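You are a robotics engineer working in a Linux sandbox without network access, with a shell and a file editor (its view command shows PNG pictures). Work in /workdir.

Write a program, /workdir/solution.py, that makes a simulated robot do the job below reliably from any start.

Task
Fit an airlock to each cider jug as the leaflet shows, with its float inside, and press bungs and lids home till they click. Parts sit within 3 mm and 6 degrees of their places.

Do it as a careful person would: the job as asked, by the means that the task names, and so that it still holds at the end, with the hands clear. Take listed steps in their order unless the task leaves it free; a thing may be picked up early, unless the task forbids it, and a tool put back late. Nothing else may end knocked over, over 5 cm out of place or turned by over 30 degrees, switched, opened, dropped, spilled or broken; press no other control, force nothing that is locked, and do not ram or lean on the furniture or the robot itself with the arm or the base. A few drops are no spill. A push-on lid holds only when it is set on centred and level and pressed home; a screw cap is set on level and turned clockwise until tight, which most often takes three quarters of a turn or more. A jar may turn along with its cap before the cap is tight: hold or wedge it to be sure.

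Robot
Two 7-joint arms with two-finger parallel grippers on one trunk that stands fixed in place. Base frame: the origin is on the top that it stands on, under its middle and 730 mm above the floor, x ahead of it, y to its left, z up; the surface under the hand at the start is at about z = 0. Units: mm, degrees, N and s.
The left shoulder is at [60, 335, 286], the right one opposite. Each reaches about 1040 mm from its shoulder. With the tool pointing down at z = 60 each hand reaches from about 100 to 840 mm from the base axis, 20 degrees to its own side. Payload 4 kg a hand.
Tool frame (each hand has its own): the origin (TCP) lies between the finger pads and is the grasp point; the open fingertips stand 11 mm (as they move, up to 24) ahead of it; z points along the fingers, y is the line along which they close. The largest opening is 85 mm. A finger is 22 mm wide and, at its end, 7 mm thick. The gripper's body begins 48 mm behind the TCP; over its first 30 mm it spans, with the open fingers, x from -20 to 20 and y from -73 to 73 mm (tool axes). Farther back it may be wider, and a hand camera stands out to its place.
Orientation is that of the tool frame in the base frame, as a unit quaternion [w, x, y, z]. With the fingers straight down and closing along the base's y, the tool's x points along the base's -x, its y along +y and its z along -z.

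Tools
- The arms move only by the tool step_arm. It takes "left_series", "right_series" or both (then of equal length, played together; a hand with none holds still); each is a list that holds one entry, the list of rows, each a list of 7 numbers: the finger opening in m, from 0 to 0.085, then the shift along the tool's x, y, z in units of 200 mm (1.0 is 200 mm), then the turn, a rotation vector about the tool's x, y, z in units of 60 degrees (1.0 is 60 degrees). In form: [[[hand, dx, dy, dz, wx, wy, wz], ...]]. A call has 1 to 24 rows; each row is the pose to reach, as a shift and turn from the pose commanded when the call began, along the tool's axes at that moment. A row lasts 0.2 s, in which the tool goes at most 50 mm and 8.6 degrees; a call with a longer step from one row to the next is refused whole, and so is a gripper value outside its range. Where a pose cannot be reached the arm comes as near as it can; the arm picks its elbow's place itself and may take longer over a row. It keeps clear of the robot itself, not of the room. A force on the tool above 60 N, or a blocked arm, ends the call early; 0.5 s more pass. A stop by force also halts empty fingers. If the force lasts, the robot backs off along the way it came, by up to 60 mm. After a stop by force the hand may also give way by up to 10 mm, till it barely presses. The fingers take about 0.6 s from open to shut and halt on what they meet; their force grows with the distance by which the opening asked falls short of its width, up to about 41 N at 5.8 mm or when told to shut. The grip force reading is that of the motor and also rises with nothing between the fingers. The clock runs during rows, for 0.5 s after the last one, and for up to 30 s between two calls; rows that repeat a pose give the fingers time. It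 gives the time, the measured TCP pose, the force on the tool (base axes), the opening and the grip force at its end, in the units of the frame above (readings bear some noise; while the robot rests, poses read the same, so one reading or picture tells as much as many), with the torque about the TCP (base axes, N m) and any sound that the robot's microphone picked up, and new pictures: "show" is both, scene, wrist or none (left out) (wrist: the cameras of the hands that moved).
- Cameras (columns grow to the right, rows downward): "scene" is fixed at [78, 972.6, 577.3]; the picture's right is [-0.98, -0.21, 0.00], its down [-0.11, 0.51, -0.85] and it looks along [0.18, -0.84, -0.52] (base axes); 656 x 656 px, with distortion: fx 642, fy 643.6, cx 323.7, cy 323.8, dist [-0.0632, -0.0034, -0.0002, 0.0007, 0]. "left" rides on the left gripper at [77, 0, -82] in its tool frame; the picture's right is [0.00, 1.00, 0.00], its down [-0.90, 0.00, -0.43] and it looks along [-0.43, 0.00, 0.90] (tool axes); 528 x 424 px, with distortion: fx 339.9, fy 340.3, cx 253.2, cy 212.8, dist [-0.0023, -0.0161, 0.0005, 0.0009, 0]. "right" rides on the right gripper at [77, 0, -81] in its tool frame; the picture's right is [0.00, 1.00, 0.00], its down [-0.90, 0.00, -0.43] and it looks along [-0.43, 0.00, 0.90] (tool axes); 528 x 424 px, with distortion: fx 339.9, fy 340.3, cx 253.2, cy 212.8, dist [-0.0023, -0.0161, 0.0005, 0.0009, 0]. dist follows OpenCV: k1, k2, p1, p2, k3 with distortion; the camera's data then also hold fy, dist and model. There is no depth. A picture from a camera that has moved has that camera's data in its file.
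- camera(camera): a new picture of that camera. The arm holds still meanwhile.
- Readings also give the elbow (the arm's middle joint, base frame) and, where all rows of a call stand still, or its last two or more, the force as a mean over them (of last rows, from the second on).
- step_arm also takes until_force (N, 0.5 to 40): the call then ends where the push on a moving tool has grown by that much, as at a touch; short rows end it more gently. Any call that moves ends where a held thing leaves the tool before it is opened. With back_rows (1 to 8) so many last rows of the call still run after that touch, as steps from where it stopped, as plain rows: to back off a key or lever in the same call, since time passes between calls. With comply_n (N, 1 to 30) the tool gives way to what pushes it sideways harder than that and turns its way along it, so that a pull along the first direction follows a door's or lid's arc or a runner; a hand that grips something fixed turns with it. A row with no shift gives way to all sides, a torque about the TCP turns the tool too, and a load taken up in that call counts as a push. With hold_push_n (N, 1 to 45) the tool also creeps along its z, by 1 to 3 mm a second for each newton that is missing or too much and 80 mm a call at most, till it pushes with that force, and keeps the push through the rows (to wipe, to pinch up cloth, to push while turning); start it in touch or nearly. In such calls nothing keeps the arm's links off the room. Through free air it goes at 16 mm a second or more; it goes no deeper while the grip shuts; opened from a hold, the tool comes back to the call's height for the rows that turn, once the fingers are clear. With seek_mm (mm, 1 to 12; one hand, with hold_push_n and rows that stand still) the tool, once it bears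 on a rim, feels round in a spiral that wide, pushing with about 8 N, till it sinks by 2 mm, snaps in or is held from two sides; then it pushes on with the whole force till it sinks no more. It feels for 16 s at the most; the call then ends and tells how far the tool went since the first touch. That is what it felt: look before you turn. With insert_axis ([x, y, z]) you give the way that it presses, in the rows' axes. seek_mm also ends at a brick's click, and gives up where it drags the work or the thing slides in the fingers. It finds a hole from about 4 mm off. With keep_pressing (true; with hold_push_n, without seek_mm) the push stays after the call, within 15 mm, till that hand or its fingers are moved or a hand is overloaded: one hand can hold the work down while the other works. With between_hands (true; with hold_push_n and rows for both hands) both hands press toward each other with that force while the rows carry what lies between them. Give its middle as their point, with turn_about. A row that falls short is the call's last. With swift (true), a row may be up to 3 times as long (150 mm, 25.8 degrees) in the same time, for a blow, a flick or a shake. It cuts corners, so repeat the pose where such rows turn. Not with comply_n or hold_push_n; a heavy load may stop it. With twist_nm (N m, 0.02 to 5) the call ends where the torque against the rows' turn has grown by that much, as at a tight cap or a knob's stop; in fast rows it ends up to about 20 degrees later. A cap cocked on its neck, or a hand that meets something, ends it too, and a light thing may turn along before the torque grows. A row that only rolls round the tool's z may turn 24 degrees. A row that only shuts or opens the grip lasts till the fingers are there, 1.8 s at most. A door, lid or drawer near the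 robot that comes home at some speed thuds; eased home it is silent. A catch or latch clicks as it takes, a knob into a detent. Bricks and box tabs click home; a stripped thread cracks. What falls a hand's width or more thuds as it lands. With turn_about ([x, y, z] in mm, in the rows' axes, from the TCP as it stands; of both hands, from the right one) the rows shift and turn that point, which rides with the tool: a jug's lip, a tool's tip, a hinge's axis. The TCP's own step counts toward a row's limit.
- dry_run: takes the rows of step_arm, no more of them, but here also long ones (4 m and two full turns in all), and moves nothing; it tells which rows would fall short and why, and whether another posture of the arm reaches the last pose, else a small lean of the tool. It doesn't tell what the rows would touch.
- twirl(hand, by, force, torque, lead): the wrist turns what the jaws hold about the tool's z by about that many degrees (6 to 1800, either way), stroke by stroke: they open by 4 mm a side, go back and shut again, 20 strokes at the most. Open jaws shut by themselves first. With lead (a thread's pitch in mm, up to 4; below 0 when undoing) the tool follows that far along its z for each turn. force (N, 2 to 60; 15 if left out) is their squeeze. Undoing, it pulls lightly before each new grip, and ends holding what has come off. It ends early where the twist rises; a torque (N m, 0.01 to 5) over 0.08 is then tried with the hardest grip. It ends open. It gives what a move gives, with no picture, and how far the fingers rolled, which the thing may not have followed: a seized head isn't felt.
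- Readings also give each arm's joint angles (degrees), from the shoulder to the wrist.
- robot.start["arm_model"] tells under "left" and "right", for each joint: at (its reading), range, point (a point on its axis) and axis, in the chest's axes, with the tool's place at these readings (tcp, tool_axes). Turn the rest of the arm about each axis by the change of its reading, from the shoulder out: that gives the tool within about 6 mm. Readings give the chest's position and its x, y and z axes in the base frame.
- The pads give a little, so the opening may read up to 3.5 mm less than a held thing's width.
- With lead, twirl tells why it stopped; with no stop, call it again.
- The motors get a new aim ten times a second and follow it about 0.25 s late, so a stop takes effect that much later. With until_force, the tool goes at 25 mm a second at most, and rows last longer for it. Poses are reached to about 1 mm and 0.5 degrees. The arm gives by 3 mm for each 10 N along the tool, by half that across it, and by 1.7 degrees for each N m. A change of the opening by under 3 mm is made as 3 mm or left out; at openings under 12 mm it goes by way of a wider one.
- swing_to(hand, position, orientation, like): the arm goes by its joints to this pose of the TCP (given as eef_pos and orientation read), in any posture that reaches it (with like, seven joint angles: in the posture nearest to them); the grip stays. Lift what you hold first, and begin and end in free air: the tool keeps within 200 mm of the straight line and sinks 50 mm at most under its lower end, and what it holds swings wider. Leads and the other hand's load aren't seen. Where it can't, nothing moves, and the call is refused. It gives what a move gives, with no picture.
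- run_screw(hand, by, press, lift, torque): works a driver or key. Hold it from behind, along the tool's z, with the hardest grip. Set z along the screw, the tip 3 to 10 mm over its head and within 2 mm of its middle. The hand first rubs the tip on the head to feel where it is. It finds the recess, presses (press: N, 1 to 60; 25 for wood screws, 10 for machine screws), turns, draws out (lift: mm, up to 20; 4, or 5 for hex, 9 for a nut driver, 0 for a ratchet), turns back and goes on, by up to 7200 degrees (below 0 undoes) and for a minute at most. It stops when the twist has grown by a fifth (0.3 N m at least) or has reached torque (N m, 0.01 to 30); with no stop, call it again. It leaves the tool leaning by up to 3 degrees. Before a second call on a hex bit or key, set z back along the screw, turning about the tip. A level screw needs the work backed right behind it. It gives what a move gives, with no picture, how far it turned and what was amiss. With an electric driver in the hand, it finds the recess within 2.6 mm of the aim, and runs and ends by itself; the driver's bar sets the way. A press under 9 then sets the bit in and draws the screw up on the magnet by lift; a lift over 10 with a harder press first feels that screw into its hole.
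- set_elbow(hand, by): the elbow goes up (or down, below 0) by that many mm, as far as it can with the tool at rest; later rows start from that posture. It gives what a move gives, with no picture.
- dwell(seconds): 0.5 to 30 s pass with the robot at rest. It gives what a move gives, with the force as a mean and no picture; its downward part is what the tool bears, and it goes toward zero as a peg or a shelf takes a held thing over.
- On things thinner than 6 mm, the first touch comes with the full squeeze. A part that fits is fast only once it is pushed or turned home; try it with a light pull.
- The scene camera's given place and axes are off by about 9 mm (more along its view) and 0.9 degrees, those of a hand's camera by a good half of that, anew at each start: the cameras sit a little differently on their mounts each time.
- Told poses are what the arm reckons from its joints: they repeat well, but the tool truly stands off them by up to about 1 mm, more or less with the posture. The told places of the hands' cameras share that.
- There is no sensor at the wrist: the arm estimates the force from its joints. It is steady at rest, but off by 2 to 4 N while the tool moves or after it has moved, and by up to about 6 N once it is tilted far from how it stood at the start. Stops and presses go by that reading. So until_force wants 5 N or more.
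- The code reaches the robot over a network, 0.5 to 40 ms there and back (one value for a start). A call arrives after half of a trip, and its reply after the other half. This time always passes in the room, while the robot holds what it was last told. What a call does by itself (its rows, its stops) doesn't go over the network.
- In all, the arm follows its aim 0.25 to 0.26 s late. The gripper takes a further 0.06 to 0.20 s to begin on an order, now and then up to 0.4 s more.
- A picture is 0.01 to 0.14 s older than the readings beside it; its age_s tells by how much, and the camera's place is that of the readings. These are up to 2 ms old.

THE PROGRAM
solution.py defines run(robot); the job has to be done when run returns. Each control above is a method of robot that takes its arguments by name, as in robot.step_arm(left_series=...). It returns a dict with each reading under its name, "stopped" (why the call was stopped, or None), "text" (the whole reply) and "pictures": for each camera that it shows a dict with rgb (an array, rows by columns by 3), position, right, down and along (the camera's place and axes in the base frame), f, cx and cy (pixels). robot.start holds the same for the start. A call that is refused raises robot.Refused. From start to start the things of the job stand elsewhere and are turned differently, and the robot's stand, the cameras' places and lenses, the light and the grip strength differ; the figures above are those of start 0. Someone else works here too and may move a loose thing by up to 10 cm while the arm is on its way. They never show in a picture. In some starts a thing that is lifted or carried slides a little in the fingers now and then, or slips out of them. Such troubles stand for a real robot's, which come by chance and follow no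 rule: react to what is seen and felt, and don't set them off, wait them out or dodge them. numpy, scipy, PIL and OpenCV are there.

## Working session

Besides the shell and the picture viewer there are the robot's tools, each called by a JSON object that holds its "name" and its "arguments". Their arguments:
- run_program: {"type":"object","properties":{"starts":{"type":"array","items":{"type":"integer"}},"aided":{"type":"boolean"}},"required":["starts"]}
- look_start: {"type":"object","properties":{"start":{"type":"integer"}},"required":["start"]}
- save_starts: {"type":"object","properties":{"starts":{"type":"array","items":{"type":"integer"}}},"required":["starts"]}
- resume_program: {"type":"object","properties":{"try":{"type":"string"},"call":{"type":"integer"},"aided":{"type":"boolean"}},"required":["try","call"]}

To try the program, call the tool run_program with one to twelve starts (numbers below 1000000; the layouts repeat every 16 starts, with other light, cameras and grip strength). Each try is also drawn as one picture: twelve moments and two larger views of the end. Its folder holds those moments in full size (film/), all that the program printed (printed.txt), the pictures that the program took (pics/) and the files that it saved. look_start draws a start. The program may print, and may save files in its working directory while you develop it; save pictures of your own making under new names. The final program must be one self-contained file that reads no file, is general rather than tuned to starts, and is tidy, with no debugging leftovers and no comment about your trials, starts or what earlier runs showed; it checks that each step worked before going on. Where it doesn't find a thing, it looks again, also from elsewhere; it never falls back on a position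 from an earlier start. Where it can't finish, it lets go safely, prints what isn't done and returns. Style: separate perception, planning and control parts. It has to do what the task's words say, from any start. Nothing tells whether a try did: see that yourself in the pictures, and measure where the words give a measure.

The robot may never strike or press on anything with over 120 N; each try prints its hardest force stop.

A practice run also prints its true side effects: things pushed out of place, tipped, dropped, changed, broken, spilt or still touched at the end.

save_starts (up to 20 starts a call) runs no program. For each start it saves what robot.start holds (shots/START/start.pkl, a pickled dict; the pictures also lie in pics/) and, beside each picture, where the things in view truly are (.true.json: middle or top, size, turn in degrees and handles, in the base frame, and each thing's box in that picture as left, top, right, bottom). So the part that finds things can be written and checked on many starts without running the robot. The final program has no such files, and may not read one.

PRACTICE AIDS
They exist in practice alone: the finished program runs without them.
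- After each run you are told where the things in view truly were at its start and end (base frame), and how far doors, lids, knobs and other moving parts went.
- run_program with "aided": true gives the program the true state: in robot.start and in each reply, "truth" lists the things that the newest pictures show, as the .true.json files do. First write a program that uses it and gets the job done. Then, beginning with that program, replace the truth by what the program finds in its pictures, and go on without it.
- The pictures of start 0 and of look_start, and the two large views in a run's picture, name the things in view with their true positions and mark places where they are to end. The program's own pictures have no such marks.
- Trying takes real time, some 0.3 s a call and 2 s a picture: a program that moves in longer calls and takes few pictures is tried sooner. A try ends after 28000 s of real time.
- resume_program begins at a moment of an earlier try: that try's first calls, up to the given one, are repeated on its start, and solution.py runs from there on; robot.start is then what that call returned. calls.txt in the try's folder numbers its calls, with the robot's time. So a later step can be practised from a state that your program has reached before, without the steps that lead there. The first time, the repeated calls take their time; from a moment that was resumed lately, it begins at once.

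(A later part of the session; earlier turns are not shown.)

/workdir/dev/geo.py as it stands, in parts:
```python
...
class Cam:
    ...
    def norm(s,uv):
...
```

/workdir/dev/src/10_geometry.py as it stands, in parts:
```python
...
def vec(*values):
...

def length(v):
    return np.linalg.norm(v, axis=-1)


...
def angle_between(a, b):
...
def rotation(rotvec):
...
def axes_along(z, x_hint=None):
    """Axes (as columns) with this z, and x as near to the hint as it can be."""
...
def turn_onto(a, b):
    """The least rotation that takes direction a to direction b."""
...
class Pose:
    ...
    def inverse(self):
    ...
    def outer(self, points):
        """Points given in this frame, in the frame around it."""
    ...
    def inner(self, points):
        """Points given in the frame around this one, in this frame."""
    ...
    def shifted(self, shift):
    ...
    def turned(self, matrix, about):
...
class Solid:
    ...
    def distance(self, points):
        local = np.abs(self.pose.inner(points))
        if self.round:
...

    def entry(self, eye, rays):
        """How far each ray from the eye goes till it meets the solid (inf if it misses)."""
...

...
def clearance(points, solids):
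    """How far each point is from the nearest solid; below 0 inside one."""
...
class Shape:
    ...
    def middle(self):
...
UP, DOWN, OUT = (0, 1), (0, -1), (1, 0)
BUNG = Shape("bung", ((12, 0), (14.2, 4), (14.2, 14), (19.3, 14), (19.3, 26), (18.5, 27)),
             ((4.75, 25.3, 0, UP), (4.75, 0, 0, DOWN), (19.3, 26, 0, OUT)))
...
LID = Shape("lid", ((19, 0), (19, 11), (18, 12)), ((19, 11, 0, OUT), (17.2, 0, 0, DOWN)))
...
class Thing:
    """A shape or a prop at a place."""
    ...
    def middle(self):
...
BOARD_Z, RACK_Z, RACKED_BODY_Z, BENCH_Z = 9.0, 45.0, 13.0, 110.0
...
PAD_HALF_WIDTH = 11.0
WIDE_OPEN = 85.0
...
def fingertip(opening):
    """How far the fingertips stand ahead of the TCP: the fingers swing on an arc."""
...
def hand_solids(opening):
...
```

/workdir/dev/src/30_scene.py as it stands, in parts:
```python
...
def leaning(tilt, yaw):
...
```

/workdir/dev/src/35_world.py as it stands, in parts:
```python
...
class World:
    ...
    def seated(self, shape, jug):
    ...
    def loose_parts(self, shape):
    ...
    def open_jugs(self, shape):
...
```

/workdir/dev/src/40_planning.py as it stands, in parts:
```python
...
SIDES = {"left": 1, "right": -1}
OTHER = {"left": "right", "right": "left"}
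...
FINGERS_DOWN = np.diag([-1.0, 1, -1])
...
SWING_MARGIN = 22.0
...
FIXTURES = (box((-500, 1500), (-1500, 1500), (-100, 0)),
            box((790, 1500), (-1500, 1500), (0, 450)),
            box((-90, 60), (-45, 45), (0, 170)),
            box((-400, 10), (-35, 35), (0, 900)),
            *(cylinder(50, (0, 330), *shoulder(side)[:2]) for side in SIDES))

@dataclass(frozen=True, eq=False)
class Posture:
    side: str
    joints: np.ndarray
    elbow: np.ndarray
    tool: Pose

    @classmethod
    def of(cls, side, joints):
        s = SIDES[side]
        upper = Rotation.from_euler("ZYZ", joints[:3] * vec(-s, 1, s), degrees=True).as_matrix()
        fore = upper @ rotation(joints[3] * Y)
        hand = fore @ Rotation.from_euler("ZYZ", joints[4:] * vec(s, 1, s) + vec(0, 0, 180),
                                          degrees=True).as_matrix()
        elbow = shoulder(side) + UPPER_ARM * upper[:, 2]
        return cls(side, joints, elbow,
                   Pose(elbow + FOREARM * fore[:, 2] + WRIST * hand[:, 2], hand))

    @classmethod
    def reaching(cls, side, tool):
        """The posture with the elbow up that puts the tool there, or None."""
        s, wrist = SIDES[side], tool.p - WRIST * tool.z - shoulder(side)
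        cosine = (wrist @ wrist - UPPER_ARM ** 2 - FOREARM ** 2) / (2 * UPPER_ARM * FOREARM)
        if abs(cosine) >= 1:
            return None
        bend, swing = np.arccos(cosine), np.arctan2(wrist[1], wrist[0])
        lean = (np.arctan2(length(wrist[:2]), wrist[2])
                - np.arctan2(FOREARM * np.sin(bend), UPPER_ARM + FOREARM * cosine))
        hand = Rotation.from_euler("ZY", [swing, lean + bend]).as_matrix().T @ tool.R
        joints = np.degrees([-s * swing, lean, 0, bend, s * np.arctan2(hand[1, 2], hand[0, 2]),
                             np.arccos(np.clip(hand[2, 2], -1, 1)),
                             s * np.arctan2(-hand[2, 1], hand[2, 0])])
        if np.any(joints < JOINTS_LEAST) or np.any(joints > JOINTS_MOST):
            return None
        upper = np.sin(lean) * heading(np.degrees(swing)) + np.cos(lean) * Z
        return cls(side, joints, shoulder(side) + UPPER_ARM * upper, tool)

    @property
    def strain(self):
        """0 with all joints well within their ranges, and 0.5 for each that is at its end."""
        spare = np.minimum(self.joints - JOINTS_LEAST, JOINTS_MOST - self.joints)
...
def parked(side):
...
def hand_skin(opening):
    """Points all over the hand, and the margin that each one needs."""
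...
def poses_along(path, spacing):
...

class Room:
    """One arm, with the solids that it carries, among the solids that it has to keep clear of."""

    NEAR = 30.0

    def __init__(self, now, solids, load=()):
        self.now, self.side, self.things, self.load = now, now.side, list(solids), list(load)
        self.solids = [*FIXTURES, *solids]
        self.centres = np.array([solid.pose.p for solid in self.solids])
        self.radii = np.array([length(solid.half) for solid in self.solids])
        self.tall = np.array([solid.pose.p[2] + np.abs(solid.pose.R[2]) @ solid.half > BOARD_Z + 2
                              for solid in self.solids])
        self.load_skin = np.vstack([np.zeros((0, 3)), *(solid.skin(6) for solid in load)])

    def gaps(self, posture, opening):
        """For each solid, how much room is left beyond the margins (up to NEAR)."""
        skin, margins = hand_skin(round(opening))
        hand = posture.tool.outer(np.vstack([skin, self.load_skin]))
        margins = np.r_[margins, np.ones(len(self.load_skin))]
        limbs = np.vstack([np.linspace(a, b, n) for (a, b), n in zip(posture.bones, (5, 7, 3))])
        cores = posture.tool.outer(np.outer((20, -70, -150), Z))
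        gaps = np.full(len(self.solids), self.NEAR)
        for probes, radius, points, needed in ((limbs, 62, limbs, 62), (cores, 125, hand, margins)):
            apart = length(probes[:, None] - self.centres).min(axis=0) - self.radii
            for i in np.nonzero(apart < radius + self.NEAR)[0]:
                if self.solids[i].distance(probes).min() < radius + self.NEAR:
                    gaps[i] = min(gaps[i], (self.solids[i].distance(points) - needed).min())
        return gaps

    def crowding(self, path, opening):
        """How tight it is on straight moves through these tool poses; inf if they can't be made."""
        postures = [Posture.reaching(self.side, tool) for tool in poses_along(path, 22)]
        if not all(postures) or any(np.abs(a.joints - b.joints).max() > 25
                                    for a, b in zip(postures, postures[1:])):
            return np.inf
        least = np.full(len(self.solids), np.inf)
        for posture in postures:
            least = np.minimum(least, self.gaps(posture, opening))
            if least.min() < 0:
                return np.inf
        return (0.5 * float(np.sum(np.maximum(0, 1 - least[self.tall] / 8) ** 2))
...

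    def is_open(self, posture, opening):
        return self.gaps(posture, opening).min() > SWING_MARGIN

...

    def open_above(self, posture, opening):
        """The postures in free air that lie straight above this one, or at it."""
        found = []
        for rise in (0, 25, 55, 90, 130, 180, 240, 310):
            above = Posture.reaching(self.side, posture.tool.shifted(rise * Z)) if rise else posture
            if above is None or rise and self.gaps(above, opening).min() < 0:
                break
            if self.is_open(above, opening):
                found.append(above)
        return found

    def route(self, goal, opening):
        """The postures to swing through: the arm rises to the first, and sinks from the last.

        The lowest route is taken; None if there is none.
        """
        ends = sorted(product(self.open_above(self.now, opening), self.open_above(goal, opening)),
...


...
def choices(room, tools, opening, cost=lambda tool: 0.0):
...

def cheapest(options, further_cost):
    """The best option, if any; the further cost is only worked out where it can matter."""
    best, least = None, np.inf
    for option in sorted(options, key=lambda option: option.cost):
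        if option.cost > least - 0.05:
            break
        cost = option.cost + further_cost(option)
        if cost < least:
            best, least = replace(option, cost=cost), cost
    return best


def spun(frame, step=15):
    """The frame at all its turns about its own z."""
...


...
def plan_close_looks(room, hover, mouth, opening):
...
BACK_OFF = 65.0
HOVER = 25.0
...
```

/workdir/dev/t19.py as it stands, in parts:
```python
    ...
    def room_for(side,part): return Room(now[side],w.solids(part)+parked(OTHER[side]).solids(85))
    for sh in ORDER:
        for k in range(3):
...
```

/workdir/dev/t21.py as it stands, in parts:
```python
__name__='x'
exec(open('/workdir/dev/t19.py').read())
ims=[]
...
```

View /workdir/dev/m0.png

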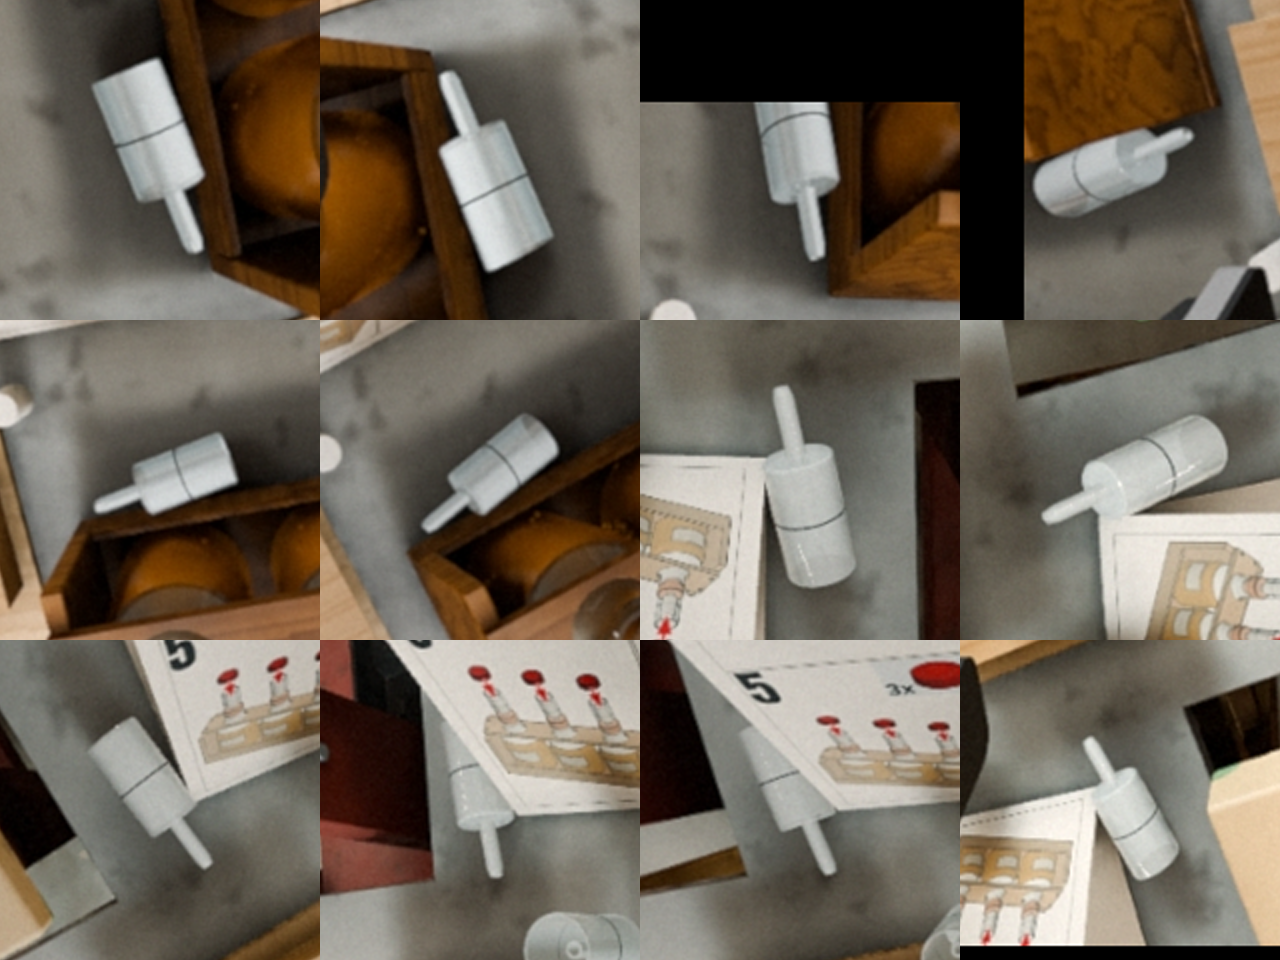

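```bash
cd /workdir && python - <<'E'
p='dev/src/10_geometry.py'; s=open(p).read()
s=s.replace('''def length(v):
    return np.linalg.norm(v, axis=-1)
''','''def length(v):
    return np.sqrt(np.einsum("...i,...i", v, v))
''')
s=s.replace('''@dataclass(frozen=True, eq=False)
class Solid:''','''def solid_distance(local, half, rounded):
    """How far points are from a box or a cylinder about the origin; below 0 inside it."""
    x, y, z = (np.abs(local[..., i]) - half[..., i] for i in range(3))
    x = np.where(rounded, length(local[..., :2]) - half[..., 0], x)
    y = np.where(rounded, -np.inf, y)
    outside = np.sqrt(sum(np.maximum(gap, 0) ** 2 for gap in (x, y, z)))
    return outside + np.minimum(np.maximum(np.maximum(x, y), z), 0)


@dataclass(frozen=True, eq=False)
class Solid:''')
a=s.index('        local = np.abs(self.pose.inner(points))'); b=s.index('    def entry(')
s=s[:a]+'        return solid_distance(self.pose.inner(points), self.half, self.round)\n\n'+s[b:]
open(p,'w').write(s)

p='dev/src/40_planning.py'; s=open(p).read()
a=s.index('class Room:'); b=s.index('    def is_open(')
s=s[:a]+'''class Room:
    """One arm, with the solids that it carries, among the solids that it has to keep clear of."""

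    NEAR = 30.0

    def __init__(self, now, things, load=()):
        self.now, self.side, self.things, self.load = now, now.side, list(things), list(load)
        solids = [*FIXTURES, *things]
        self.centres, self.turns, self.halves, self.rounded = (
            np.array(column) for column in zip(*((s.pose.p, s.pose.R, s.half, s.round) for s in solids)))
        self.tops = self.centres[:, 2] + np.sum(np.abs(self.turns[:, 2]) * self.halves, axis=1)
        self.load_skin = np.vstack([np.zeros((0, 3)), *(solid.skin(6) for solid in load)])

    def among(self, more):
        return Room(self.now, self.things + more, self.load)

    def carrying(self, load):
        return Room(self.now, self.things, load)

    def distances(self, points, which=slice(None)):
        local = (points - self.centres[which, None]) @ self.turns[which]
        return solid_distance(local, self.halves[which, None], self.rounded[which, None])

    def gaps(self, posture, opening):
        """For each solid, how much room is left beyond the margins (up to NEAR)."""
        limbs = [a + np.outer(np.arange(n + 1) / n, b - a)
                 for (a, b), n in zip(posture.bones, (4, 6, 2))]
        cores = posture.tool.outer(np.outer((40, -20, -80, -150), Z))
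        rough = self.distances(np.vstack([cores, *limbs]))
        gaps = np.minimum(rough[:, len(cores):].min(axis=1) - 62, self.NEAR)
        near = (rough[:, :len(cores)] - vec(62, 85, 110, 115)).min(axis=1) < self.NEAR
        skin, margins = hand_skin(round(opening))
        fine = self.distances(posture.tool.outer(np.vstack([skin, self.load_skin])), near)
        fine -= np.r_[margins, np.ones(len(self.load_skin))]
        gaps[near] = np.minimum(gaps[near], fine.min(axis=1))
        return gaps

    def crowding(self, path, opening, at=None):
        """How tight it is on straight moves through these tool poses; inf if they can't be made.

        Being close to the floor doesn't count, nor to what is stacked at the place of work.
        """
        postures = [Posture.reaching(self.side, tool) for tool in poses_along(path, 22)]
        if not all(postures) or any(np.abs(a.joints - b.joints).max() > 25
                                    for a, b in zip(postures, postures[1:])):
            return np.inf
        least = np.inf
        for posture in postures:
            least = np.minimum(least, self.gaps(posture, opening))
            if least.min() < 0:
                return np.inf
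        counts = self.tops > BOARD_Z + 3
        if at is not None:
            counts &= length(self.centres[:, :2] - at[:2]) > 10
        return 0.5 * (float(np.sum(np.maximum(0, 1 - least[counts] / 8) ** 2))
                      + max(posture.strain for posture in postures))

'''+s[b:]
a=s.index('    def open_above('); b=s.index('    def route(')
s=s[:a]+'''    def open_above(self, posture, opening):
        """The postures in free air that lie straight above this one, or at it."""
        for rise in (0, 25, 55, 90, 130, 180, 240, 310):
            above = Posture.reaching(self.side, posture.tool.shifted(rise * Z)) if rise else posture
            gap = self.gaps(above, opening).min() if above else -np.inf
            if gap > SWING_MARGIN:
                yield above
            elif gap < 0 and rise:
                return

    def access(self, tool, opening):
        """0 if the arm can come down to this pose from free air, else inf."""
        posture = Posture.reaching(self.side, tool)
        return 0.0 if posture and any(self.open_above(posture, opening)) else np.inf

'''+s[b:]
s=s.replace('''def cheapest(options, further_cost):
    """The best option, if any; the further cost is only worked out where it can matter."""
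    best, least = None, np.inf
    for option in sorted(options, key=lambda option: option.cost):
        if option.cost > least - 0.05:
            break
        cost = option.cost + further_cost(option)
        if cost < least:
            best, least = replace(option, cost=cost), cost
    return best
''','''def cheapest(options, *further_costs, indifference=0.08):
    """The best option, if any; the further costs are only worked out where they can matter."""
    best, least = None, np.inf
    for option in sorted(options, key=lambda option: option.cost):
        cost = option.cost
        if cost > least - indifference:
            break
        for further_cost in further_costs:
            cost += further_cost(option) if cost < least else 0
        if cost < least:
            best, least = replace(option, cost=cost), cost
    return best
''')
a=s.index('@dataclass(frozen=True, eq=False)\nclass Grasp:')
s=s[:a]+'''@dataclass(frozen=True, eq=False)
class Grasp:
    cost: float
    tool: Pose      # in the part's frame
    width: float


@cache
def pinches_across(shape, from_top):
    """Grasps across a part, with the hand coming from one end and leaning by up to a right angle."""
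    heights = np.arange(0.25, shape.height, 0.5)
    radii = np.interp(heights, *np.array(shape.profile).T[::-1])
    end = Pose(shape.height * Z) if from_top else Pose(np.zeros(3), rotation(180 * Y))
    reaches = HANDLING[shape].from_top if from_top else HANDLING[shape].from_foot
    found = []
    for (rank, reach), lean in product(enumerate(reaches), LEANS):
        radius = radii[np.abs(heights - end.p[2]) < reach].max()
        tip, turn = fingertip(2 * radius), rotation(lean * Y) @ FINGERS_DOWN
        for depth in (3, 7) if lean else (7,):
            pinch = depth * -turn[2, 2] + PAD_HALF_WIDTH * abs(turn[2, 0]) - reach
            tool = end @ Pose(pinch * Z - (tip - depth) * turn[:, 2], turn)
            axis = tool.inner(np.outer(heights[radii > radius - 0.3], Z))
            contact = 0.5 * np.sum((np.abs(axis[:, 0]) < PAD_HALF_WIDTH - 1.5)
                                   & (axis[:, 2] < tip - 1.5))
            if contact >= 4:
                found.append(Grasp(0.01 * abs(lean) + 0.02 * max(0, -lean - 20) + 0.15 * rank
                                   + 0.07 * max(0, 8 - contact) + 0.03 * (7 - depth),
                                   tool, 2 * radius))
    return sorted(found, key=lambda grasp: grasp.cost)


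@cache
def pinch_of_ends(shape):
    """The grasp along a part; if it is too long for the hand, along its wide end, past its stem."""
    width, beside = shape.height, -2.0
    if width > WIDE_OPEN - 20:
        width, beside = 2 * shape.solids[0].half[2], shape.solids[1].half[0] + 2.5
    tcp = vec(beside + fingertip(width), 0, shape.height - width / 2)
    return Grasp(2.0, Pose(tcp, axes_along(-X, Y)), width)


def backed_off(tool):
    return tool.shifted(-BACK_OFF * tool.z)


def lifted(tool, part):
    """Where the tool goes after a grasp: an upright part may stand in a hole."""
    return tool.shifted(BACK_OFF * Z) if part.pose.z[2] > 0.98 else backed_off(tool)


def plan_pick(room, part, grasp, steepest=65):
    """The best of the turns about the part at which this grasp can be made."""
    frame = Pose(part.pose.p, axes_along(part.pose.z, Z if abs(part.pose.z[2]) < 0.99 else X))
    tools = [pose @ grasp.tool for pose in spun(frame)]
    if abs(grasp.tool.R[2, 1]) > 0.9:
        tools += [tool @ Pose(np.zeros(3), rotation(180 * Z)) for tool in tools]
    tools = [tool for tool in tools if angle_between(tool.z, -Z) <= steepest]
    options = choices(room, tools, grasp.width + 18,
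                      lambda tool: 0.8 * (angle_between(tool.z, -Z) / steepest) ** 2)
    options += [replace(option, cost=option.cost + 0.2, opening=grasp.width + 8)
                for option in options]
    around, loaded = room.among(part.solids), room.carrying(held_solids(part.model, grasp))
    return cheapest(
        options,
        lambda o: around.crowding([o.tool, backed_off(o.tool)], o.opening),
        lambda o: 0.3 * room.crowding([o.tool, lifted(o.tool, part)], grasp.width),
        lambda o: around.access(backed_off(o.tool), o.opening),
        lambda o: loaded.access(lifted(o.tool, part), grasp.width))


def held_solids(shape, grasp):
    return Thing(shape, grasp.tool.inverse()).solids


def release_height(shape, grasp):
    """How low the part's foot can be brought in its seat while it is held like this."""
    pads = np.array([(x, 0, fingertip(grasp.width) - back)
                     for x in (-PAD_HALF_WIDTH, PAD_HALF_WIDTH) for back in (0, 20)])
    handling = HANDLING[shape]
    return max(SEAT_Z[shape] + handling.loose,
               handling.finger_z - grasp.tool.outer(pads)[:, 2].min())


def hover_over(release, shape, grasp):
    """The tool's pose that holds the part a little above the mouth of its seat."""
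    return release.shifted((HANDLING[shape].mouth_z + HOVER - release_height(shape, grasp)) * Z)


def plan_place(room, seat, grasp):
    """The best of the turns about a seat at which the part can be let go there."""
    shape = seat.model
    foot_z = release_height(shape, grasp)
    if foot_z > HANDLING[shape].mouth_z - 3 or abs(grasp.tool.R[2, 1]) > 0.5:
        return None
    frame = Pose(vec(*seat.pose.p[:2], foot_z), seat.pose.R)
    options = choices(room, [pose @ grasp.tool for pose in spun(frame)], grasp.width + RELEASE_GAP)
    loaded = room.carrying(held_solids(shape, grasp))
    return cheapest(
        options,
        lambda o: room.crowding([o.tool, o.tool.shifted(BACK_OFF * Z)], o.opening, at=frame.p),
        lambda o: loaded.access(hover_over(o.tool, shape, grasp), grasp.width))


@dataclass(frozen=True, eq=False)
class Errand:
    """A part to fetch: with which arm and grasp, and for which jug."""
    cost: float
    part: Thing
    side: str
    grasp: Grasp
    jug: int


def plan_errand(world, shape, room_for):
    """The next errand and its pick, chosen so that the other parts are left jugs that suit them.

    A part that can't be set in by the hand that picks it up is taken by its foot or by its
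    ends, to be handed over or laid in the open. room_for(side, part) gives an arm's room,
    without that part.
    """
    room = cache(room_for)

    @cache
    def pick(side, part, grasp):
        return plan_pick(room(side, part), part, grasp)

    @cache
    def place(side, jug, grasp):
        return plan_place(room(side, None), world.seated(shape, jug), grasp)

    def pick_cost(errand):
        return cost_of(pick(errand.side, errand.part, errand.grasp))

    def place_cost(errand):
        return cost_of(place(errand.side, errand.jug, errand.grasp))

    def best(part, jug):
        def errands(grasps, extra=0.0):
            return [Errand(grasp.cost + extra, part, side, grasp, jug)
                    for grasp, side in product(grasps, SIDES)]

        roundabout = errands([*pinches_across(shape, False), pinch_of_ends(shape)], 5 + (jug == 0))
        return (cheapest(errands(pinches_across(shape, True)), pick_cost, place_cost,
                         indifference=0.15)
                or cheapest(roundabout, pick_cost, indifference=0.15))

    parts, jugs = world.loose_parts(shape), world.open_jugs(shape)
    table = {pair: best(*pair) for pair in product(parts, jugs)}
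    rounds = [[table[pair] for pair in zip(parts, order)] for order in permutations(jugs)]
    easiest = min(rounds, key=lambda errands: sum(min(cost_of(e), 50) for e in errands))
    errand = min(easiest, key=cost_of)
    return errand and (errand, pick(errand.side, errand.part, errand.grasp))


def plan_taking(room, part, seat):
    """How to take a part from the other hand so that it can be set in: the grasp and the pick."""
    for grasp in pinches_across(part.model, True)[:12]:
        pick = plan_pick(room, part, grasp, steepest=120)
        if pick and plan_place(room, seat, grasp):
            return grasp, pick
    return None


def plan_offer(room, held, opening, taker_room, seat):
    """Where to hold a part out so that the other hand can take it by its top."""
    top = held.pose.outer((held.model.height + 10) * Z)
    if clearance(top, hand_solids(opening)) < 8:
        return None
    s = SIDES[room.side]
    frames = [Pose(vec(380, y, 400), axes_along(leaning(tilt, yaw)))
              for y, tilt, yaw in product((0, 120 * s), (90, 50), (-90 * s, -115 * s))]
    tools = [pose @ held.pose.inverse() for frame in frames for pose in spun(frame, 30)]

    def taking_cost(option):
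        taking = plan_taking(taker_room.among(option.posture.solids(opening)),
                             Thing(held.model, option.tool @ held.pose), seat)
        return max(0.0, taking[0].cost + taking[1].cost - 1.5) if taking else np.inf

    return cheapest(choices(room, tools, opening),
                    lambda o: 0 if room.is_open(o.posture, opening) else np.inf,
                    lambda o: room.crowding([o.tool, backed_off(o.tool)], opening), taking_cost)


def plan_press(room, seat):
    """The shut fingertips, straight down on the top of a part in its seat."""
    top = Pose(seat.pose.outer(seat.model.height * Z) + fingertip(0) * Z, FINGERS_DOWN)
    return cheapest(
        choices(room, spun(top), 0.0),
        lambda o: room.crowding([o.tool.shifted(2 * Z), o.tool.shifted(40 * Z)], 0.0, at=top.p),
        lambda o: 0 if Posture.reaching(room.side, o.tool.shifted(-15 * Z)) else 1,
        lambda o: room.access(o.tool.shifted(25 * Z), 0.0))


def plan_set_down(room, opening):
    """A free spot of the table, with the fingers straight down and the load just above it."""
    lowest = max(fingertip(opening), room.load_skin[:, 2].max(initial=0))
    spots = np.array([(x, y, 0.0) for x, y in product(range(180, 481, 30), range(-560, 761, 30))
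                      if x < 380 or abs(y) < 480])
    free = clearance(spots + 5 * Z, [*FIXTURES[1:], *room.things])
    options = [option for i in np.argsort(-free)[:120] for option in choices(
        room, spun(Pose(spots[i] + (lowest + 2) * Z, FINGERS_DOWN), 45),
        min(opening + RELEASE_GAP, WIDE_OPEN), lambda tool: max(0, 120 - free[i]) / 40)]
    return cheapest(options, lambda o: room.crowding([o.tool, backed_off(o.tool)], o.opening),
                    lambda o: room.access(backed_off(o.tool), opening))
'''
s=s.replace('''def spun(''','''def cost_of(option):
    return option.cost if option else np.inf


def spun(''')
open(p,'w').write(s)

p='dev/t19.py'; s=open(p).read()
a=s.index("    for sh in ORDER:")
s=s[:a]+'''    for p in w.loose:
        if p.pose.z[2]>.99: p.pose=p.pose.turned(turn_onto(p.pose.z,Z),p.middle)
    for sh in ORDER:
        for k in range(5):
            if not w.open_jugs(sh): break
            t0=time.time(); e=plan_errand(w,sh,room_for); t1=time.time()
            if e is None: print('   NO PLAN',sh.name,[(p.middle.round(),angle_between(p.pose.z,Z)) for p in w.loose_parts(sh)]); break
            e,pick=e; side=e.side; now[OTHER[side]]=parked(OTHER[side])
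            r1=room_for(side,None).route(Posture.reaching(side,backed_off(pick.tool)),pick.opening)
            w.loose.remove(e.part); now[side]=Posture.reaching(side,lifted(pick.tool,e.part))
            lean=angle_between(e.grasp.tool.z,-Z)*np.sign(e.grasp.tool.R[2,0]+1e-6)
            s='  %-5s t%3d %-5s jug%4d cost %.2f (g %.2f p %.2f) lean %4d tilt %2d open+%d  %.1fs'%(sh.name,angle_between(e.part.pose.z,Z),side,e.jug,e.cost,e.grasp.cost,pick.cost,round(lean),angle_between(pick.tool.z,-Z),pick.opening-e.grasp.width,t1-t0)
            s+=' r1 %s'%(r1 and [int(p.tool.p[2]) for p in r1])
            seat=w.seated(sh,e.jug); grasp=e.grasp; held=Thing(sh,grasp.tool.inverse())
            if e.cost>5:
                rm=room_for(side,None).carrying(held.solids); t0=time.time()
                off=plan_offer(rm,held,grasp.width,Room(now[OTHER[side]],w.solids()),seat)
                s+=' OFFER %s %.1fs'%(off and (round(off.cost,2),off.posture.joints.round()),time.time()-t0)
                if off:
                    side=OTHER[side]; grasp,pk=plan_taking(Room(now[side],w.solids()+off.posture.solids(grasp.width)),Thing(sh,off.tool@held.pose),seat); now[side]=pk.posture; held=Thing(sh,grasp.tool.inverse()); s+=' take %.2f %s'%(pk.cost,pk.posture.joints.round())
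                else:
                    d=plan_set_down(rm,grasp.width); t=Thing(sh,d.tool@held.pose); t.pose=t.pose.shifted(-2*Z); w.loose.append(t); now[side]=Posture.reaching(side,backed_off(d.tool)); print(s,'SET DOWN',t.middle,t.pose.z,d.cost); continue
            pl=plan_place(room_for(side,None),seat,grasp)
            if pl:
                fz=release_height(sh,grasp); hv=hover_over(pl.tool,sh,grasp); rm=room_for(side,None).carrying(held.solids); t0=time.time()
                L=plan_close_looks(rm,hv,vec(*seat.pose.p[:2],HANDLING[sh].mouth_z),grasp.width)
                r2=rm.route(Posture.reaching(side,L[0]),grasp.width) if L else None
                s+=' | place %.2f drop %.0f looks %s r2 %s %.1fs'%(pl.cost,fz-SEAT_Z[sh],[tuple(int(round(v)) for v in hv.inner(l.p)) for l in L],r2 and [int(p.tool.p[2]) for p in r2],time.time()-t0)
                now[side]=Posture.reaching(side,hv)
            w.fitted.append((sh,e.jug))
            if sh in (BUNG,LID):
                pr=min([plan_press(room_for(x,None),seat) for x in SIDES],key=cost_of); s+=' press %s'%(pr and (pr.posture.side,round(pr.cost,2)),)
            print(s,flush=True)
'''
open(p,'w').write(s)
E
export OMP_NUM_THREADS=1 OPENBLAS_NUM_THREADS=1
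(timeout 550 python dev/t19.py 0 1 2 3 4 5 6 > dev/o1.txt 2>&1 &) ; timeout 550 python dev/t19.py 7 8 9 10 11 12 > dev/o2.txt 2>&1; sleep 20; cat dev/o1.txt dev/o2.txt | grep -v "t  0.*lean    0.*r1 \[.*r2 \[" | cut -c1-260
```

```text
[-61.26   5.6    0.    78.02   0.    96.38   1.26] 1.530555893832145e-13 2.0399493967905296e-16 1.1457157353758233e-13
[0.0, 0.0, 0.0, 0.22, 0.0, 0.0, 0.0]
[-61.26   5.6    0.    78.02  -0.    96.38   1.26] 1.530555893832145e-13 3.3306690738754696e-16 1.1457157353758233e-13
[0.0, 0.0, 0.0, 0.34, 0.0, 0.14, 0.0]
start16
  bung  t  0 left  jug 100 cost 0.32 (g 0.10 p 0.07) lean  -10 tilt 10 open+18  0.3s r1 [240, 167] | place 0.19 drop 1 looks [(-44, 0, 8), (-44, -65, 8)] r2 [168, 271] 0.1s press ('right', 0.16)
  body  t  0 left  jug   0 cost 0.28 (g 0.10 p 0.17) lean  -10 tilt  9 open+18  1.1s r1 [275, 187] | place 0.07 drop 0 looks [(-44, 0, 8), (0, -65, 0)] r2 [163, 332] 0.1s
  body  t 90 left  jug 100 cost 6.05 (g 0.75 p 0.30) lean -105 tilt 20 open+18  0.7s r1 [302, 117] OFFER (0.06, array([ 13.,   5.,   0., 106., -59.,  68., -80.])) 0.3s take 0.16 [  30.    1.    0.   81.  -14.   81. -108.] | place 0.06 drop 0 looks [(-39, 0, -2
  float t  0 left  jug   0 cost 0.52 (g 0.14 p 0.31) lean  -10 tilt 10 open+18  2.1s r1 [117, 122] | place 0.10 drop 27 looks [(-44, 0, 8), (-44, -65, 8)] r2 [123, 353] 0.1s
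  float t  0 left  jug 100 cost 0.66 (g 0.34 p 0.28) lean  -20 tilt 19 open+18  1.4s r1 [323, 119] | place 0.05 drop 27 looks [(-42, 0, 15), (-42, -65, 15)] r2 [148, 354] 0.1s
  float t  0 left  jug-100 cost 0.80 (g 0.34 p 0.41) lean  -20 tilt 19 open+18  0.8s r1 [324, 119] | place 0.08 drop 27 looks [(-42, 0, 15), (-42, -65, 15)] r2 [178, 389] 0.1s
  lid   t  0 left  jug 100 cost 0.40 (g 0.17 p 0.10) lean  -10 tilt  9 open+18  0.2s r1 [362, 123] | place 0.07 drop 1 looks [(-44, 0, 8), (-44, -65, 8)] r2 [279, 273] 0.1s press ('left', 0.07)
start17
  body  t 89 left  jug-100 cost 1.34 (g 0.72 p 0.38) lean   60 tilt 33 open+18  1.1s r1 [275, 217] | place 0.31 drop 0 looks [(-55, 35, -95), (30, 0, -18)] r2 None 0.0s
  body  t 90 left  jug 100 cost 6.51 (g 0.87 p 0.64) lean -105 tilt 33 open+18  0.7s r1 [298, 143] OFFER (0.19, array([ -9.,   7.,   0., 104., -54.,  90., -49.])) 0.2s take 0.25 [  61.   -1.    0.   92.   14.   54. -142.] | place 0.14 drop 0 looks [(-42, 0, -1
  float t  0 left  jug   0 cost 0.36 (g 0.14 p 0.12) lean  -10 tilt  9 open+18  1.1s r1 [88, 122] | place 0.07 drop 27 looks [(-44, 0, 8), (-44, -65, 8)] r2 [148, 323] 0.1s
  float t  0 left  jug-100 cost 0.31 (g 0.14 p 0.16) lean  -10 tilt 10 open+18  0.5s r1 [298, 123] | place 0.08 drop 27 looks [(-44, 0, 8), (-44, -65, 8)] r2 [124, 353] 0.1s
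  float t  0 left  jug 100 cost 0.52 (g 0.14 p 0.32) lean  -10 tilt  9 open+18  0.3s r1 [298, 148] | place 0.05 drop 27 looks [(-44, 0, 8), (-44, 65, 8)] r2 [124, 428] 0.1s
start18
  bung  t 61 left  jug-100 cost 0.92 (g 0.60 p 0.07) lean   60 tilt  1 open+18  0.9s r1 [240, 130] | place 0.24 drop 1 looks [(-38, 0, -65), (-23, -65, -39)] r2 [195, 268] 0.1s press ('left', 0.06)
  float t  0 left  jug-100 cost 0.28 (g 0.14 p 0.09) lean  -10 tilt 10 open+18  0.4s r1 [297, 147] | place 0.09 drop 27 looks [(-44, 0, 8), (-44, -65, 8)] r2 [123, 388] 0.1s
  float t  0 left  jug   0 cost 0.53 (g 0.14 p 0.37) lean  -10 tilt 10 open+18  0.3s r1 [298, 253] | place 0.06 drop 27 looks [(-44, 0, 8), (-44, -65, 8)] r2 [304, 298] 0.1s
  lid   t 25 left  jug-100 cost 0.30 (g 0.17 p 0.12) lean   10 tilt 15 open+18  0.0s r1 [272, 120] | place 0.07 drop 1 looks [(-44, 0, -8), (-44, -65, -8)] r2 [95, 298] 0.1s press ('left', 0.01)
start19
  bung  t  0 left  jug   0 cost 0.39 (g 0.10 p 0.11) lean  -10 tilt  9 open+18  0.8s r1 [240, 168] | place 0.08 drop 1 looks [(-44, 0, 8), (-44, -65, 8)] r2 [244, 216] 0.1s press ('left', 0.13)
  bung  t 65 right jug 100 cost 1.01 (g 0.60 p 0.28) lean   60 tilt 27 open+18  0.4s r1 [430, 94] | place 0.26 drop 1 looks [(-38, 0, -65), (-23, -65, -39)] r2 [119, 213] 0.1s press ('left', 0.21)
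  body  t 90 left  jug 100 cost 6.20 (g 0.90 p 0.30) lean  -90 tilt 30 open+18  0.6s r1 [300, 88] OFFER (0.25, array([ -0.,   1.,   0., 100., -43.,  83., -64.])) 0.5s take 0.31 [  68.    4.    0.   84.   24.   67. -151.] | place 0.12 drop 0 looks [(-39, 0, -22
  float t  0 left  jug   0 cost 0.32 (g 0.14 p 0.11) lean   10 tilt  9 open+18  1.3s r1 [113, 123] | place 0.09 drop 27 looks [(-44, 0, -8), (-44, 65, -8)] r2 [124, 353] 0.1s
  float t  0 left  jug-100 cost 0.41 (g 0.14 p 0.22) lean  -10 tilt  9 open+18  1.1s r1 [388, 123] | place 0.09 drop 27 looks [(-44, 0, 8), (-44, -65, 8)] r2 [124, 388] 0.1s
  float t 89 left  jug 100 cost 2.71 (g 2.42 p 0.14) lean  -90 tilt 15 open+18  0.5s r1 [298, 93] | place 0.20 drop 27 looks [(0, 0, 45), (0, -65, -45)] r2 [333, 374] 0.1s
start20
  bung  t  0 right jug 100 cost 0.36 (g 0.10 p 0.22) lean  -10 tilt 10 open+18  0.3s r1 [215, 138] | place 0.09 drop 1 looks [(-44, 0, 8), (-44, 65, 8)] r2 [114, 271] 0.1s press ('right', 0.02)
  body  t  0 left  jug 100 cost 0.42 (g 0.10 p 0.16) lean  -10 tilt  9 open+18  0.2s r1 [300, 163] | place 0.14 drop 0 looks [(-44, 0, 8), (0, -65, 0)] r2 [164, 302] 0.1s
  float t  0 left  jug   0 cost 0.45 (g 0.14 p 0.28) lean  -10 tilt  9 open+18  0.9s r1 [297, 123] | place 0.12 drop 27 looks [(-44, 0, 8), (-44, -65, 8)] r2 [123, 388] 0.1s
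  float t  0 left  jug 100 cost 0.81 (g 0.34 p 0.44) lean  -20 tilt 20 open+18  0.5s r1 [353, 120] | place 0.04 drop 27 looks [(-42, 0, 15), (-42, 65, 15)] r2 [149, 389] 0.1s
  lid   t 24 right jug   0 cost 0.36 (g 0.00 p 0.20) lean    0 tilt 24 open+18  0.1s r1 [430, 89] | place 0.09 drop 1 looks [(-45, 0, 0), (-45, 65, 0)] r2 [89, 327] 0.1s press ('right', 0.01)
start21
  bung  t  0 left  jug-100 cost 0.42 (g 0.10 p 0.17) lean  -10 tilt  9 open+18  2.9s r1 [455, 138] | place 0.04 drop 1 looks [(-44, 0, 8), (-44, 65, 8)] r2 [169, 241] 0.1s press ('left', 0.12)
  bung  t  0 left  jug   0 cost 0.35 (g 0.10 p 0.06) lean  -10 tilt 10 open+18  0.9s r1 [241, 113] | place 0.21 drop 1 looks [(-44, 0, 8), (-44, 65, 8)] r2 [139, 271] 0.1s press ('right', 0.16)
  bung  t  0 left  jug 100 cost 0.47 (g 0.10 p 0.07) lean  -10 tilt  9 open+18  0.4s r1 [241, 113] | place 0.36 drop 1 looks [(-44, 0, 8), (-44, 65, 8)] r2 [139, 271] 0.1s press ('right', 0.37)
  body  t  0 left  jug   0 cost 0.33 (g 0.10 p 0.12) lean  -10 tilt  9 open+18  0.6s r1 [300, 151] | place 0.15 drop 0 looks [(-44, 0, 8), (0, -65, 0)] r2 [152, 302] 0.1s
  body  t  0 left  jug 100 cost 0.44 (g 0.20 p 0.17) lean  -20 tilt 20 open+18  0.2s r1 [277, 187] | place 0.09 drop 0 looks [(0, -35, 0), (0, 35, 0)] r2 [166, 277] 0.1s
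  float t  0 left  jug   0 cost 0.35 (g 0.14 p 0.15) lean  -10 tilt  9 open+18  1.5s r1 [302, 123] | place 0.14 drop 27 looks [(-44, 0, 8), (-44, -65, 8)] r2 [124, 353] 0.1s
  float t  0 left  jug-100 cost 0.54 (g 0.14 p 0.39) lean  -10 tilt  9 open+18  1.3s r1 [323, 123] | place 0.13 drop 27 looks [(-44, 0, 8), (-44, -65, 8)] r2 [149, 323] 0.1s
  float t  0 left  jug 100 cost 1.00 (g 0.34 p 0.58) lean  -20 tilt 20 open+18  1.1s r1 [323, 166] | place 0.06 drop 27 looks [(-42, 0, 15), (-42, 65, 15)] r2 [295, 299] 0.1s
  lid   t 24 left  jug   0 cost 0.35 (g 0.00 p 0.20) lean    0 tilt 24 open+18  0.3s r1 [272, 88] | place 0.23 drop 1 looks [(-45, 0, 0), (-45, -65, 0)] r2 [88, 272] 0.1s press ('left', 0.1)
  lid   t  0 left  jug 100 cost 0.48 (g 0.17 p 0.16) lean  -10 tilt  9 open+18  0.3s r1 [297, 229] | place 0.16 drop 1 looks [(-44, 0, 8), (-44, -65, 8)] r2 [230, 273] 0.1s press ('left', 0.16)
start22
  bung  t  0 left  jug   0 cost 0.40 (g 0.10 p 0.13) lean  -10 tilt  9 open+18  1.0s r1 [240, 168] | place 0.06 drop 1 looks [(-44, 0, 8), (-44, -65, 8)] r2 [244, 216] 0.1s press ('left', 0.1)
  bung  t 64 right jug 100 cost 1.02 (g 0.60 p 0.28) lean   60 tilt 13 open+18  0.5s r1 [430, 102] | place 0.27 drop 1 looks [(-38, 0, -65), (-23, -65, -39)] r2 [127, 268] 0.1s press ('left', 0.19)
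   NO PLAN body [(array([373., 344.,  17.]), 90.04616899078212)]
  float t  0 left  jug   0 cost 0.33 (g 0.14 p 0.16) lean   10 tilt  9 open+18  0.4s r1 [297, 122] | place 0.08 drop 27 looks [(-44, 0, -8), (-44, 65, -8)] r2 [123, 298] 0.1s
  float t  0 left  jug 100 cost 0.42 (g 0.14 p 0.26) lean   10 tilt 10 open+18  0.2s r1 [298, 122] | place 0.05 drop 27 looks [(-44, 0, -8), (-44, 65, -8)] r2 [123, 298] 0.1s
[-61.26   5.6    0.    78.02   0.    96.38   1.26] 1.530555893832145e-13 2.0399493967905296e-16 1.1457157353758233e-13
[0.0, 0.0, 0.0, 0.22, 0.0, 0.0, 0.0]
[-61.26   5.6    0.    78.02  -0.    96.38   1.26] 1.530555893832145e-13 3.3306690738754696e-16 1.1457157353758233e-13
[0.0, 0.0, 0.0, 0.34, 0.0, 0.14, 0.0]
start23
  bung  t  0 left  jug   0 cost 0.20 (g 0.10 p 0.06) lean   10 tilt 10 open+18  0.4s r1 [215, 113] | place 0.08 drop 1 looks [(-44, 0, -8), (-44, -65, -8)] r2 [139, 241] 0.1s press ('left', 0.01)
  bung  t 64 right jug 100 cost 0.86 (g 0.31 p 0.43) lean   20 tilt 44 open+18  0.3s r1 [430, 78] | place 0.16 drop 1 looks [(-42, 0, -15), (-42, -65, -15)] r2 [78, 217] 0.1s press ('right', 0.03)
  body  t 90 left  jug 100 cost 2.84 (g 1.17 p 1.14) lean   75 tilt 21 open+8  3.5s r1 [430, 185] | place 0.53 drop 1 looks [(-28, 65, -106), (-19, -65, -72)] r2 [120, 244] 0.1s
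  body  t 90 right jug-100 cost 6.69 (g 1.02 p 0.67) lean  -90 tilt  0 open+8  2.2s r1 [430, 158] OFFER (0.05, array([  22.,    5.,    0.,   93.,  -39.,   70., -102.])) 0.1s take 0.19 [ 12.  -2.   0.  95. -40.  75. -67.] | place 0.07 drop 0 looks [(-44, 0, -8)
  float t  0 left  jug-100 cost 0.71 (g 0.34 p 0.23) lean  -20 tilt 20 open+18  2.1s r1 [430, 137] | place 0.05 drop 27 looks [(-42, 0, 15), (-42, -65, 15)] r2 [206, 354] 0.1s
  lid   t  0 right jug-100 cost 0.44 (g 0.17 p 0.15) lean  -10 tilt 10 open+18  1.2s r1 [430, 99] | place 0.06 drop 1 looks [(-44, 0, 8), (-44, -65, 8)] r2 [100, 363] 0.1s press ('right', 0.05)
  lid   t  0 right jug 100 cost 0.40 (g 0.17 p 0.20) lean  -10 tilt 10 open+18  1.1s r1 [298, 89] | place 0.12 drop 1 looks [(-44, 0, 8), (-44, 65, 8)] r2 [115, 298] 0.1s press ('right', 0.01)
  lid   t 26 right jug   0 cost 1.35 (g 0.66 p 0.55) lean   45 tilt 25 open+18  1.0s r1 [328, 149] | place 0.03 drop 1 looks [(-32, 35, -32), (-32, -35, -32)] r2 [149, 328] 0.1s press ('right', 0.05)
start25
  body  t 90 left  jug 100 cost 2.91 (g 2.60 p 0.13) lean  -90 tilt 15 open+18  2.2s r1 [275, 94] | place 0.20 drop 1 looks [(0, 0, 0), (0, -65, -45)] r2 [184, 329] 0.1s
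  body  t 89 left  jug-100 cost 6.17 (g 0.90 p 0.27) lean  -90 tilt 15 open+18  1.4s r1 [329, 335] OFFER (0.08, array([ -0.,   1.,   0., 100., -43.,  83., -64.])) 0.1s take 0.22 [ 43.  -2.   0.  94. -21.  52.  16.] | place 0.04 drop 0 looks [(-44, 0, 8), (0, -
  float t  0 left  jug   0 cost 0.31 (g 0.14 p 0.17) lean  -10 tilt 10 open+18  0.3s r1 [297, 114] | place 0.04 drop 27 looks [(-44, 0, 8), (-44, -65, 8)] r2 [115, 388] 0.1s
  float t  0 left  jug 100 cost 0.29 (g 0.14 p 0.12) lean  -10 tilt  9 open+18  0.1s r1 [298, 147] | place 0.06 drop 27 looks [(-44, 0, 8), (-44, -65, 8)] r2 [123, 353] 0.1s
  lid   t  0 left  jug-100 cost 0.27 (g 0.17 p 0.08) lean  -10 tilt  9 open+18  1.6s r1 [272, 228] | place 0.03 drop 1 looks [(-44, 0, 8), (-44, -65, 8)] r2 [124, 363] 0.1s press ('left', 0.02)
   NO PLAN lid [(array([ 347., -225.,    4.]), 0.0)]
start28
  bung  t  0 left  jug 100 cost 0.23 (g 0.10 p 0.06) lean   10 tilt  9 open+18  0.3s r1 [215, 137] | place 0.10 drop 1 looks [(-44, 0, -8), (-44, -65, -8)] r2 [138, 271] 0.1s press ('left', 0.01)
  bung  t  0 left  jug   0 cost 0.54 (g 0.31 p 0.22) lean   20 tilt 20 open+18  0.1s r1 [216, 135] | place 0.08 drop 1 looks [(-42, 0, -15), (-42, -65, -15)] r2 [113, 272] 0.1s press ('left', 0.03)
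  float t 90 left  jug-100 cost 1.90 (g 1.32 p 0.20) lean   90 tilt  0 open+18  0.7s r1 [430, 187] | place 0.39 drop 38 looks [(0, 65, -110), (70, 0, -45)] r2 [97, 453] 0.1s
  lid   t  0 left  jug 100 cost 0.42 (g 0.17 p 0.16) lean   10 tilt 10 open+18  0.5s r1 [363, 278] | place 0.07 drop 1 looks [(-44, 0, -8), (-44, -65, -8)] r2 [229, 273] 0.1s press ('left', 0.01)
  lid   t  0 right jug-100 cost 0.45 (g 0.17 p 0.17) lean  -10 tilt  9 open+18  0.2s r1 [430, 98] | place 0.05 drop 1 looks [(-44, 0, 8), (-44, 65, 8)] r2 [99, 363] 0.1s press ('right', 0.03)
  lid   t  0 right jug   0 cost 0.57 (g 0.38 p 0.18) lean  -20 tilt 20 open+18  0.1s r1 [298, 96] | place 0.07 drop 1 looks [(-42, 0, 15), (0, 35, 0)] r2 [100, 404] 0.1s press ('right', 0.02)
start29
  bung  t  0 right jug 100 cost 0.40 (g 0.10 p 0.15) lean  -10 tilt  9 open+18  0.2s r1 [270, 137] | place 0.18 drop 1 looks [(0, 35, 0), (0, -35, 0)] r2 None 0.0s press ('left', 1.55)
  body  t  0 left  jug   0 cost 0.32 (g 0.10 p 0.11) lean  -10 tilt  9 open+18  0.6s r1 [300, 151] | place 0.13 drop 0 looks [(-44, 0, 8), (0, -65, 0)] r2 [152, 302] 0.1s
  body  t  0 left  jug 100 cost 0.45 (g 0.20 p 0.15) lean  -20 tilt 19 open+18  0.3s r1 [277, 186] | place 0.10 drop 0 looks [(0, -35, 0), (0, 35, 0)] r2 [165, 277] 0.1s
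  float t  0 left  jug-100 cost 0.26 (g 0.14 p 0.07) lean  -10 tilt 10 open+18  1.4s r1 [302, 115] | place 0.08 drop 27 looks [(-44, 0, 8), (-44, -65, 8)] r2 [141, 323] 0.1s
  float t  0 left  jug   0 cost 0.66 (g 0.34 p 0.29) lean  -20 tilt 19 open+18  1.1s r1 [298, 120] | place 0.09 drop 27 looks [(-42, 0, 15), (-42, -65, 15)] r2 [124, 354] 0.1s
  float t 89 left  jug 100 cost 3.28 (g 2.42 p 0.68) lean  -90 tilt  0 open+18  0.5s r1 [299, 151] | place 0.25 drop 27 looks [(0, 0, 45), (0, -65, -45)] r2 [406, 339] 0.1s
  lid   t  0 left  jug 100 cost 0.58 (g 0.17 p 0.14) lean  -10 tilt  9 open+18  0.4s r1 [272, 278] | place 0.19 drop 1 looks [(-44, 0, 8), (-44, 65, 8)] r2 [229, 363] 0.1s press ('left', 0.19)
start30
  bung  t 63 left  jug-100 cost 1.25 (g 0.60 p 0.17) lean   60 tilt  3 open+18  2.2s r1 [430, 103] | place 0.38 drop 1 looks [(-38, -35, -65), (-38, 65, -65)] r2 [103, 343] 0.1s press ('left', 0.1)
  bung  t 66 left  jug 100 cost 2.92 (g 2.30 p 0.42) lean  -90 tilt 27 open+18  1.1s r1 [303, 221] | place 0.18 drop 1 looks [(0, 0, 0), (0, -65, -45)] r2 [271, 333] 0.1s press ('left', 0.21)
  float t  0 left  jug   0 cost 0.30 (g 0.14 p 0.15) lean  -10 tilt  9 open+18  0.8s r1 [352, 122] | place 0.07 drop 27 looks [(-44, 0, 8), (-44, -65, 8)] r2 [123, 428] 0.1s
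   NO PLAN float [(array([451., 624.,   9.]), 88.82296596874205)]
   NO PLAN lid [(array([ 367., -179.,    5.]), 0.0)]
start31
  bung  t  0 left  jug 100 cost 0.30 (g 0.10 p 0.06) lean  -10 tilt  9 open+18  0.5s r1 [240, 113] | place 0.18 drop 1 looks [(-44, 0, 8), (-44, -65, 8)] r2 [244, 216] 0.1s press ('left', 0.23)
  bung  t 66 right jug   0 cost 1.16 (g 0.60 p 0.41) lean   60 tilt 27 open+18  0.3s r1 [430, 95] | place 0.27 drop 1 looks [(-38, 0, -65), (-23, -65, -39)] r2 [185, 268] 0.1s press ('right', 0.07)
  body  t  0 left  jug   0 cost 0.26 (g 0.10 p 0.12) lean  -10 tilt  9 open+18  0.8s r1 [300, 164] | place 0.07 drop 0 looks [(-44, 0, 8), (0, -65, 0)] r2 [190, 332] 0.1s
  body  t 90 left  jug 100 cost 6.30 (g 0.90 p 0.40) lean  -90 tilt 15 open+18  0.8s r1 [302, 121] OFFER (0.26, array([ -0.,   1.,   0., 100., -43.,  83., -64.])) 0.4s take 0.31 [  68.    4.    0.   84.   24.   67. -151.] | place 0.13 drop 0 looks [(-39, 0, -2
  float t  0 left  jug 100 cost 0.33 (g 0.14 p 0.15) lean  -10 tilt  9 open+18  0.4s r1 [352, 123] | place 0.06 drop 27 looks [(-44, 0, 8), (-44, -65, 8)] r2 [124, 353] 0.1s
  float t  0 left  jug-100 cost 0.46 (g 0.14 p 0.27) lean  -10 tilt 10 open+18  0.2s r1 [323, 123] | place 0.09 drop 27 looks [(-44, 0, 8), (-44, -65, 8)] r2 [149, 353] 0.1s
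  lid   t  0 left  jug 100 cost 0.29 (g 0.17 p 0.08) lean  -10 tilt  9 open+18  0.1s r1 [402, 124] | place 0.08 drop 1 looks [(-44, 0, 8), (-44, 65, 8)] r2 [280, 273] 0.1s press ('left', 0.06)
```

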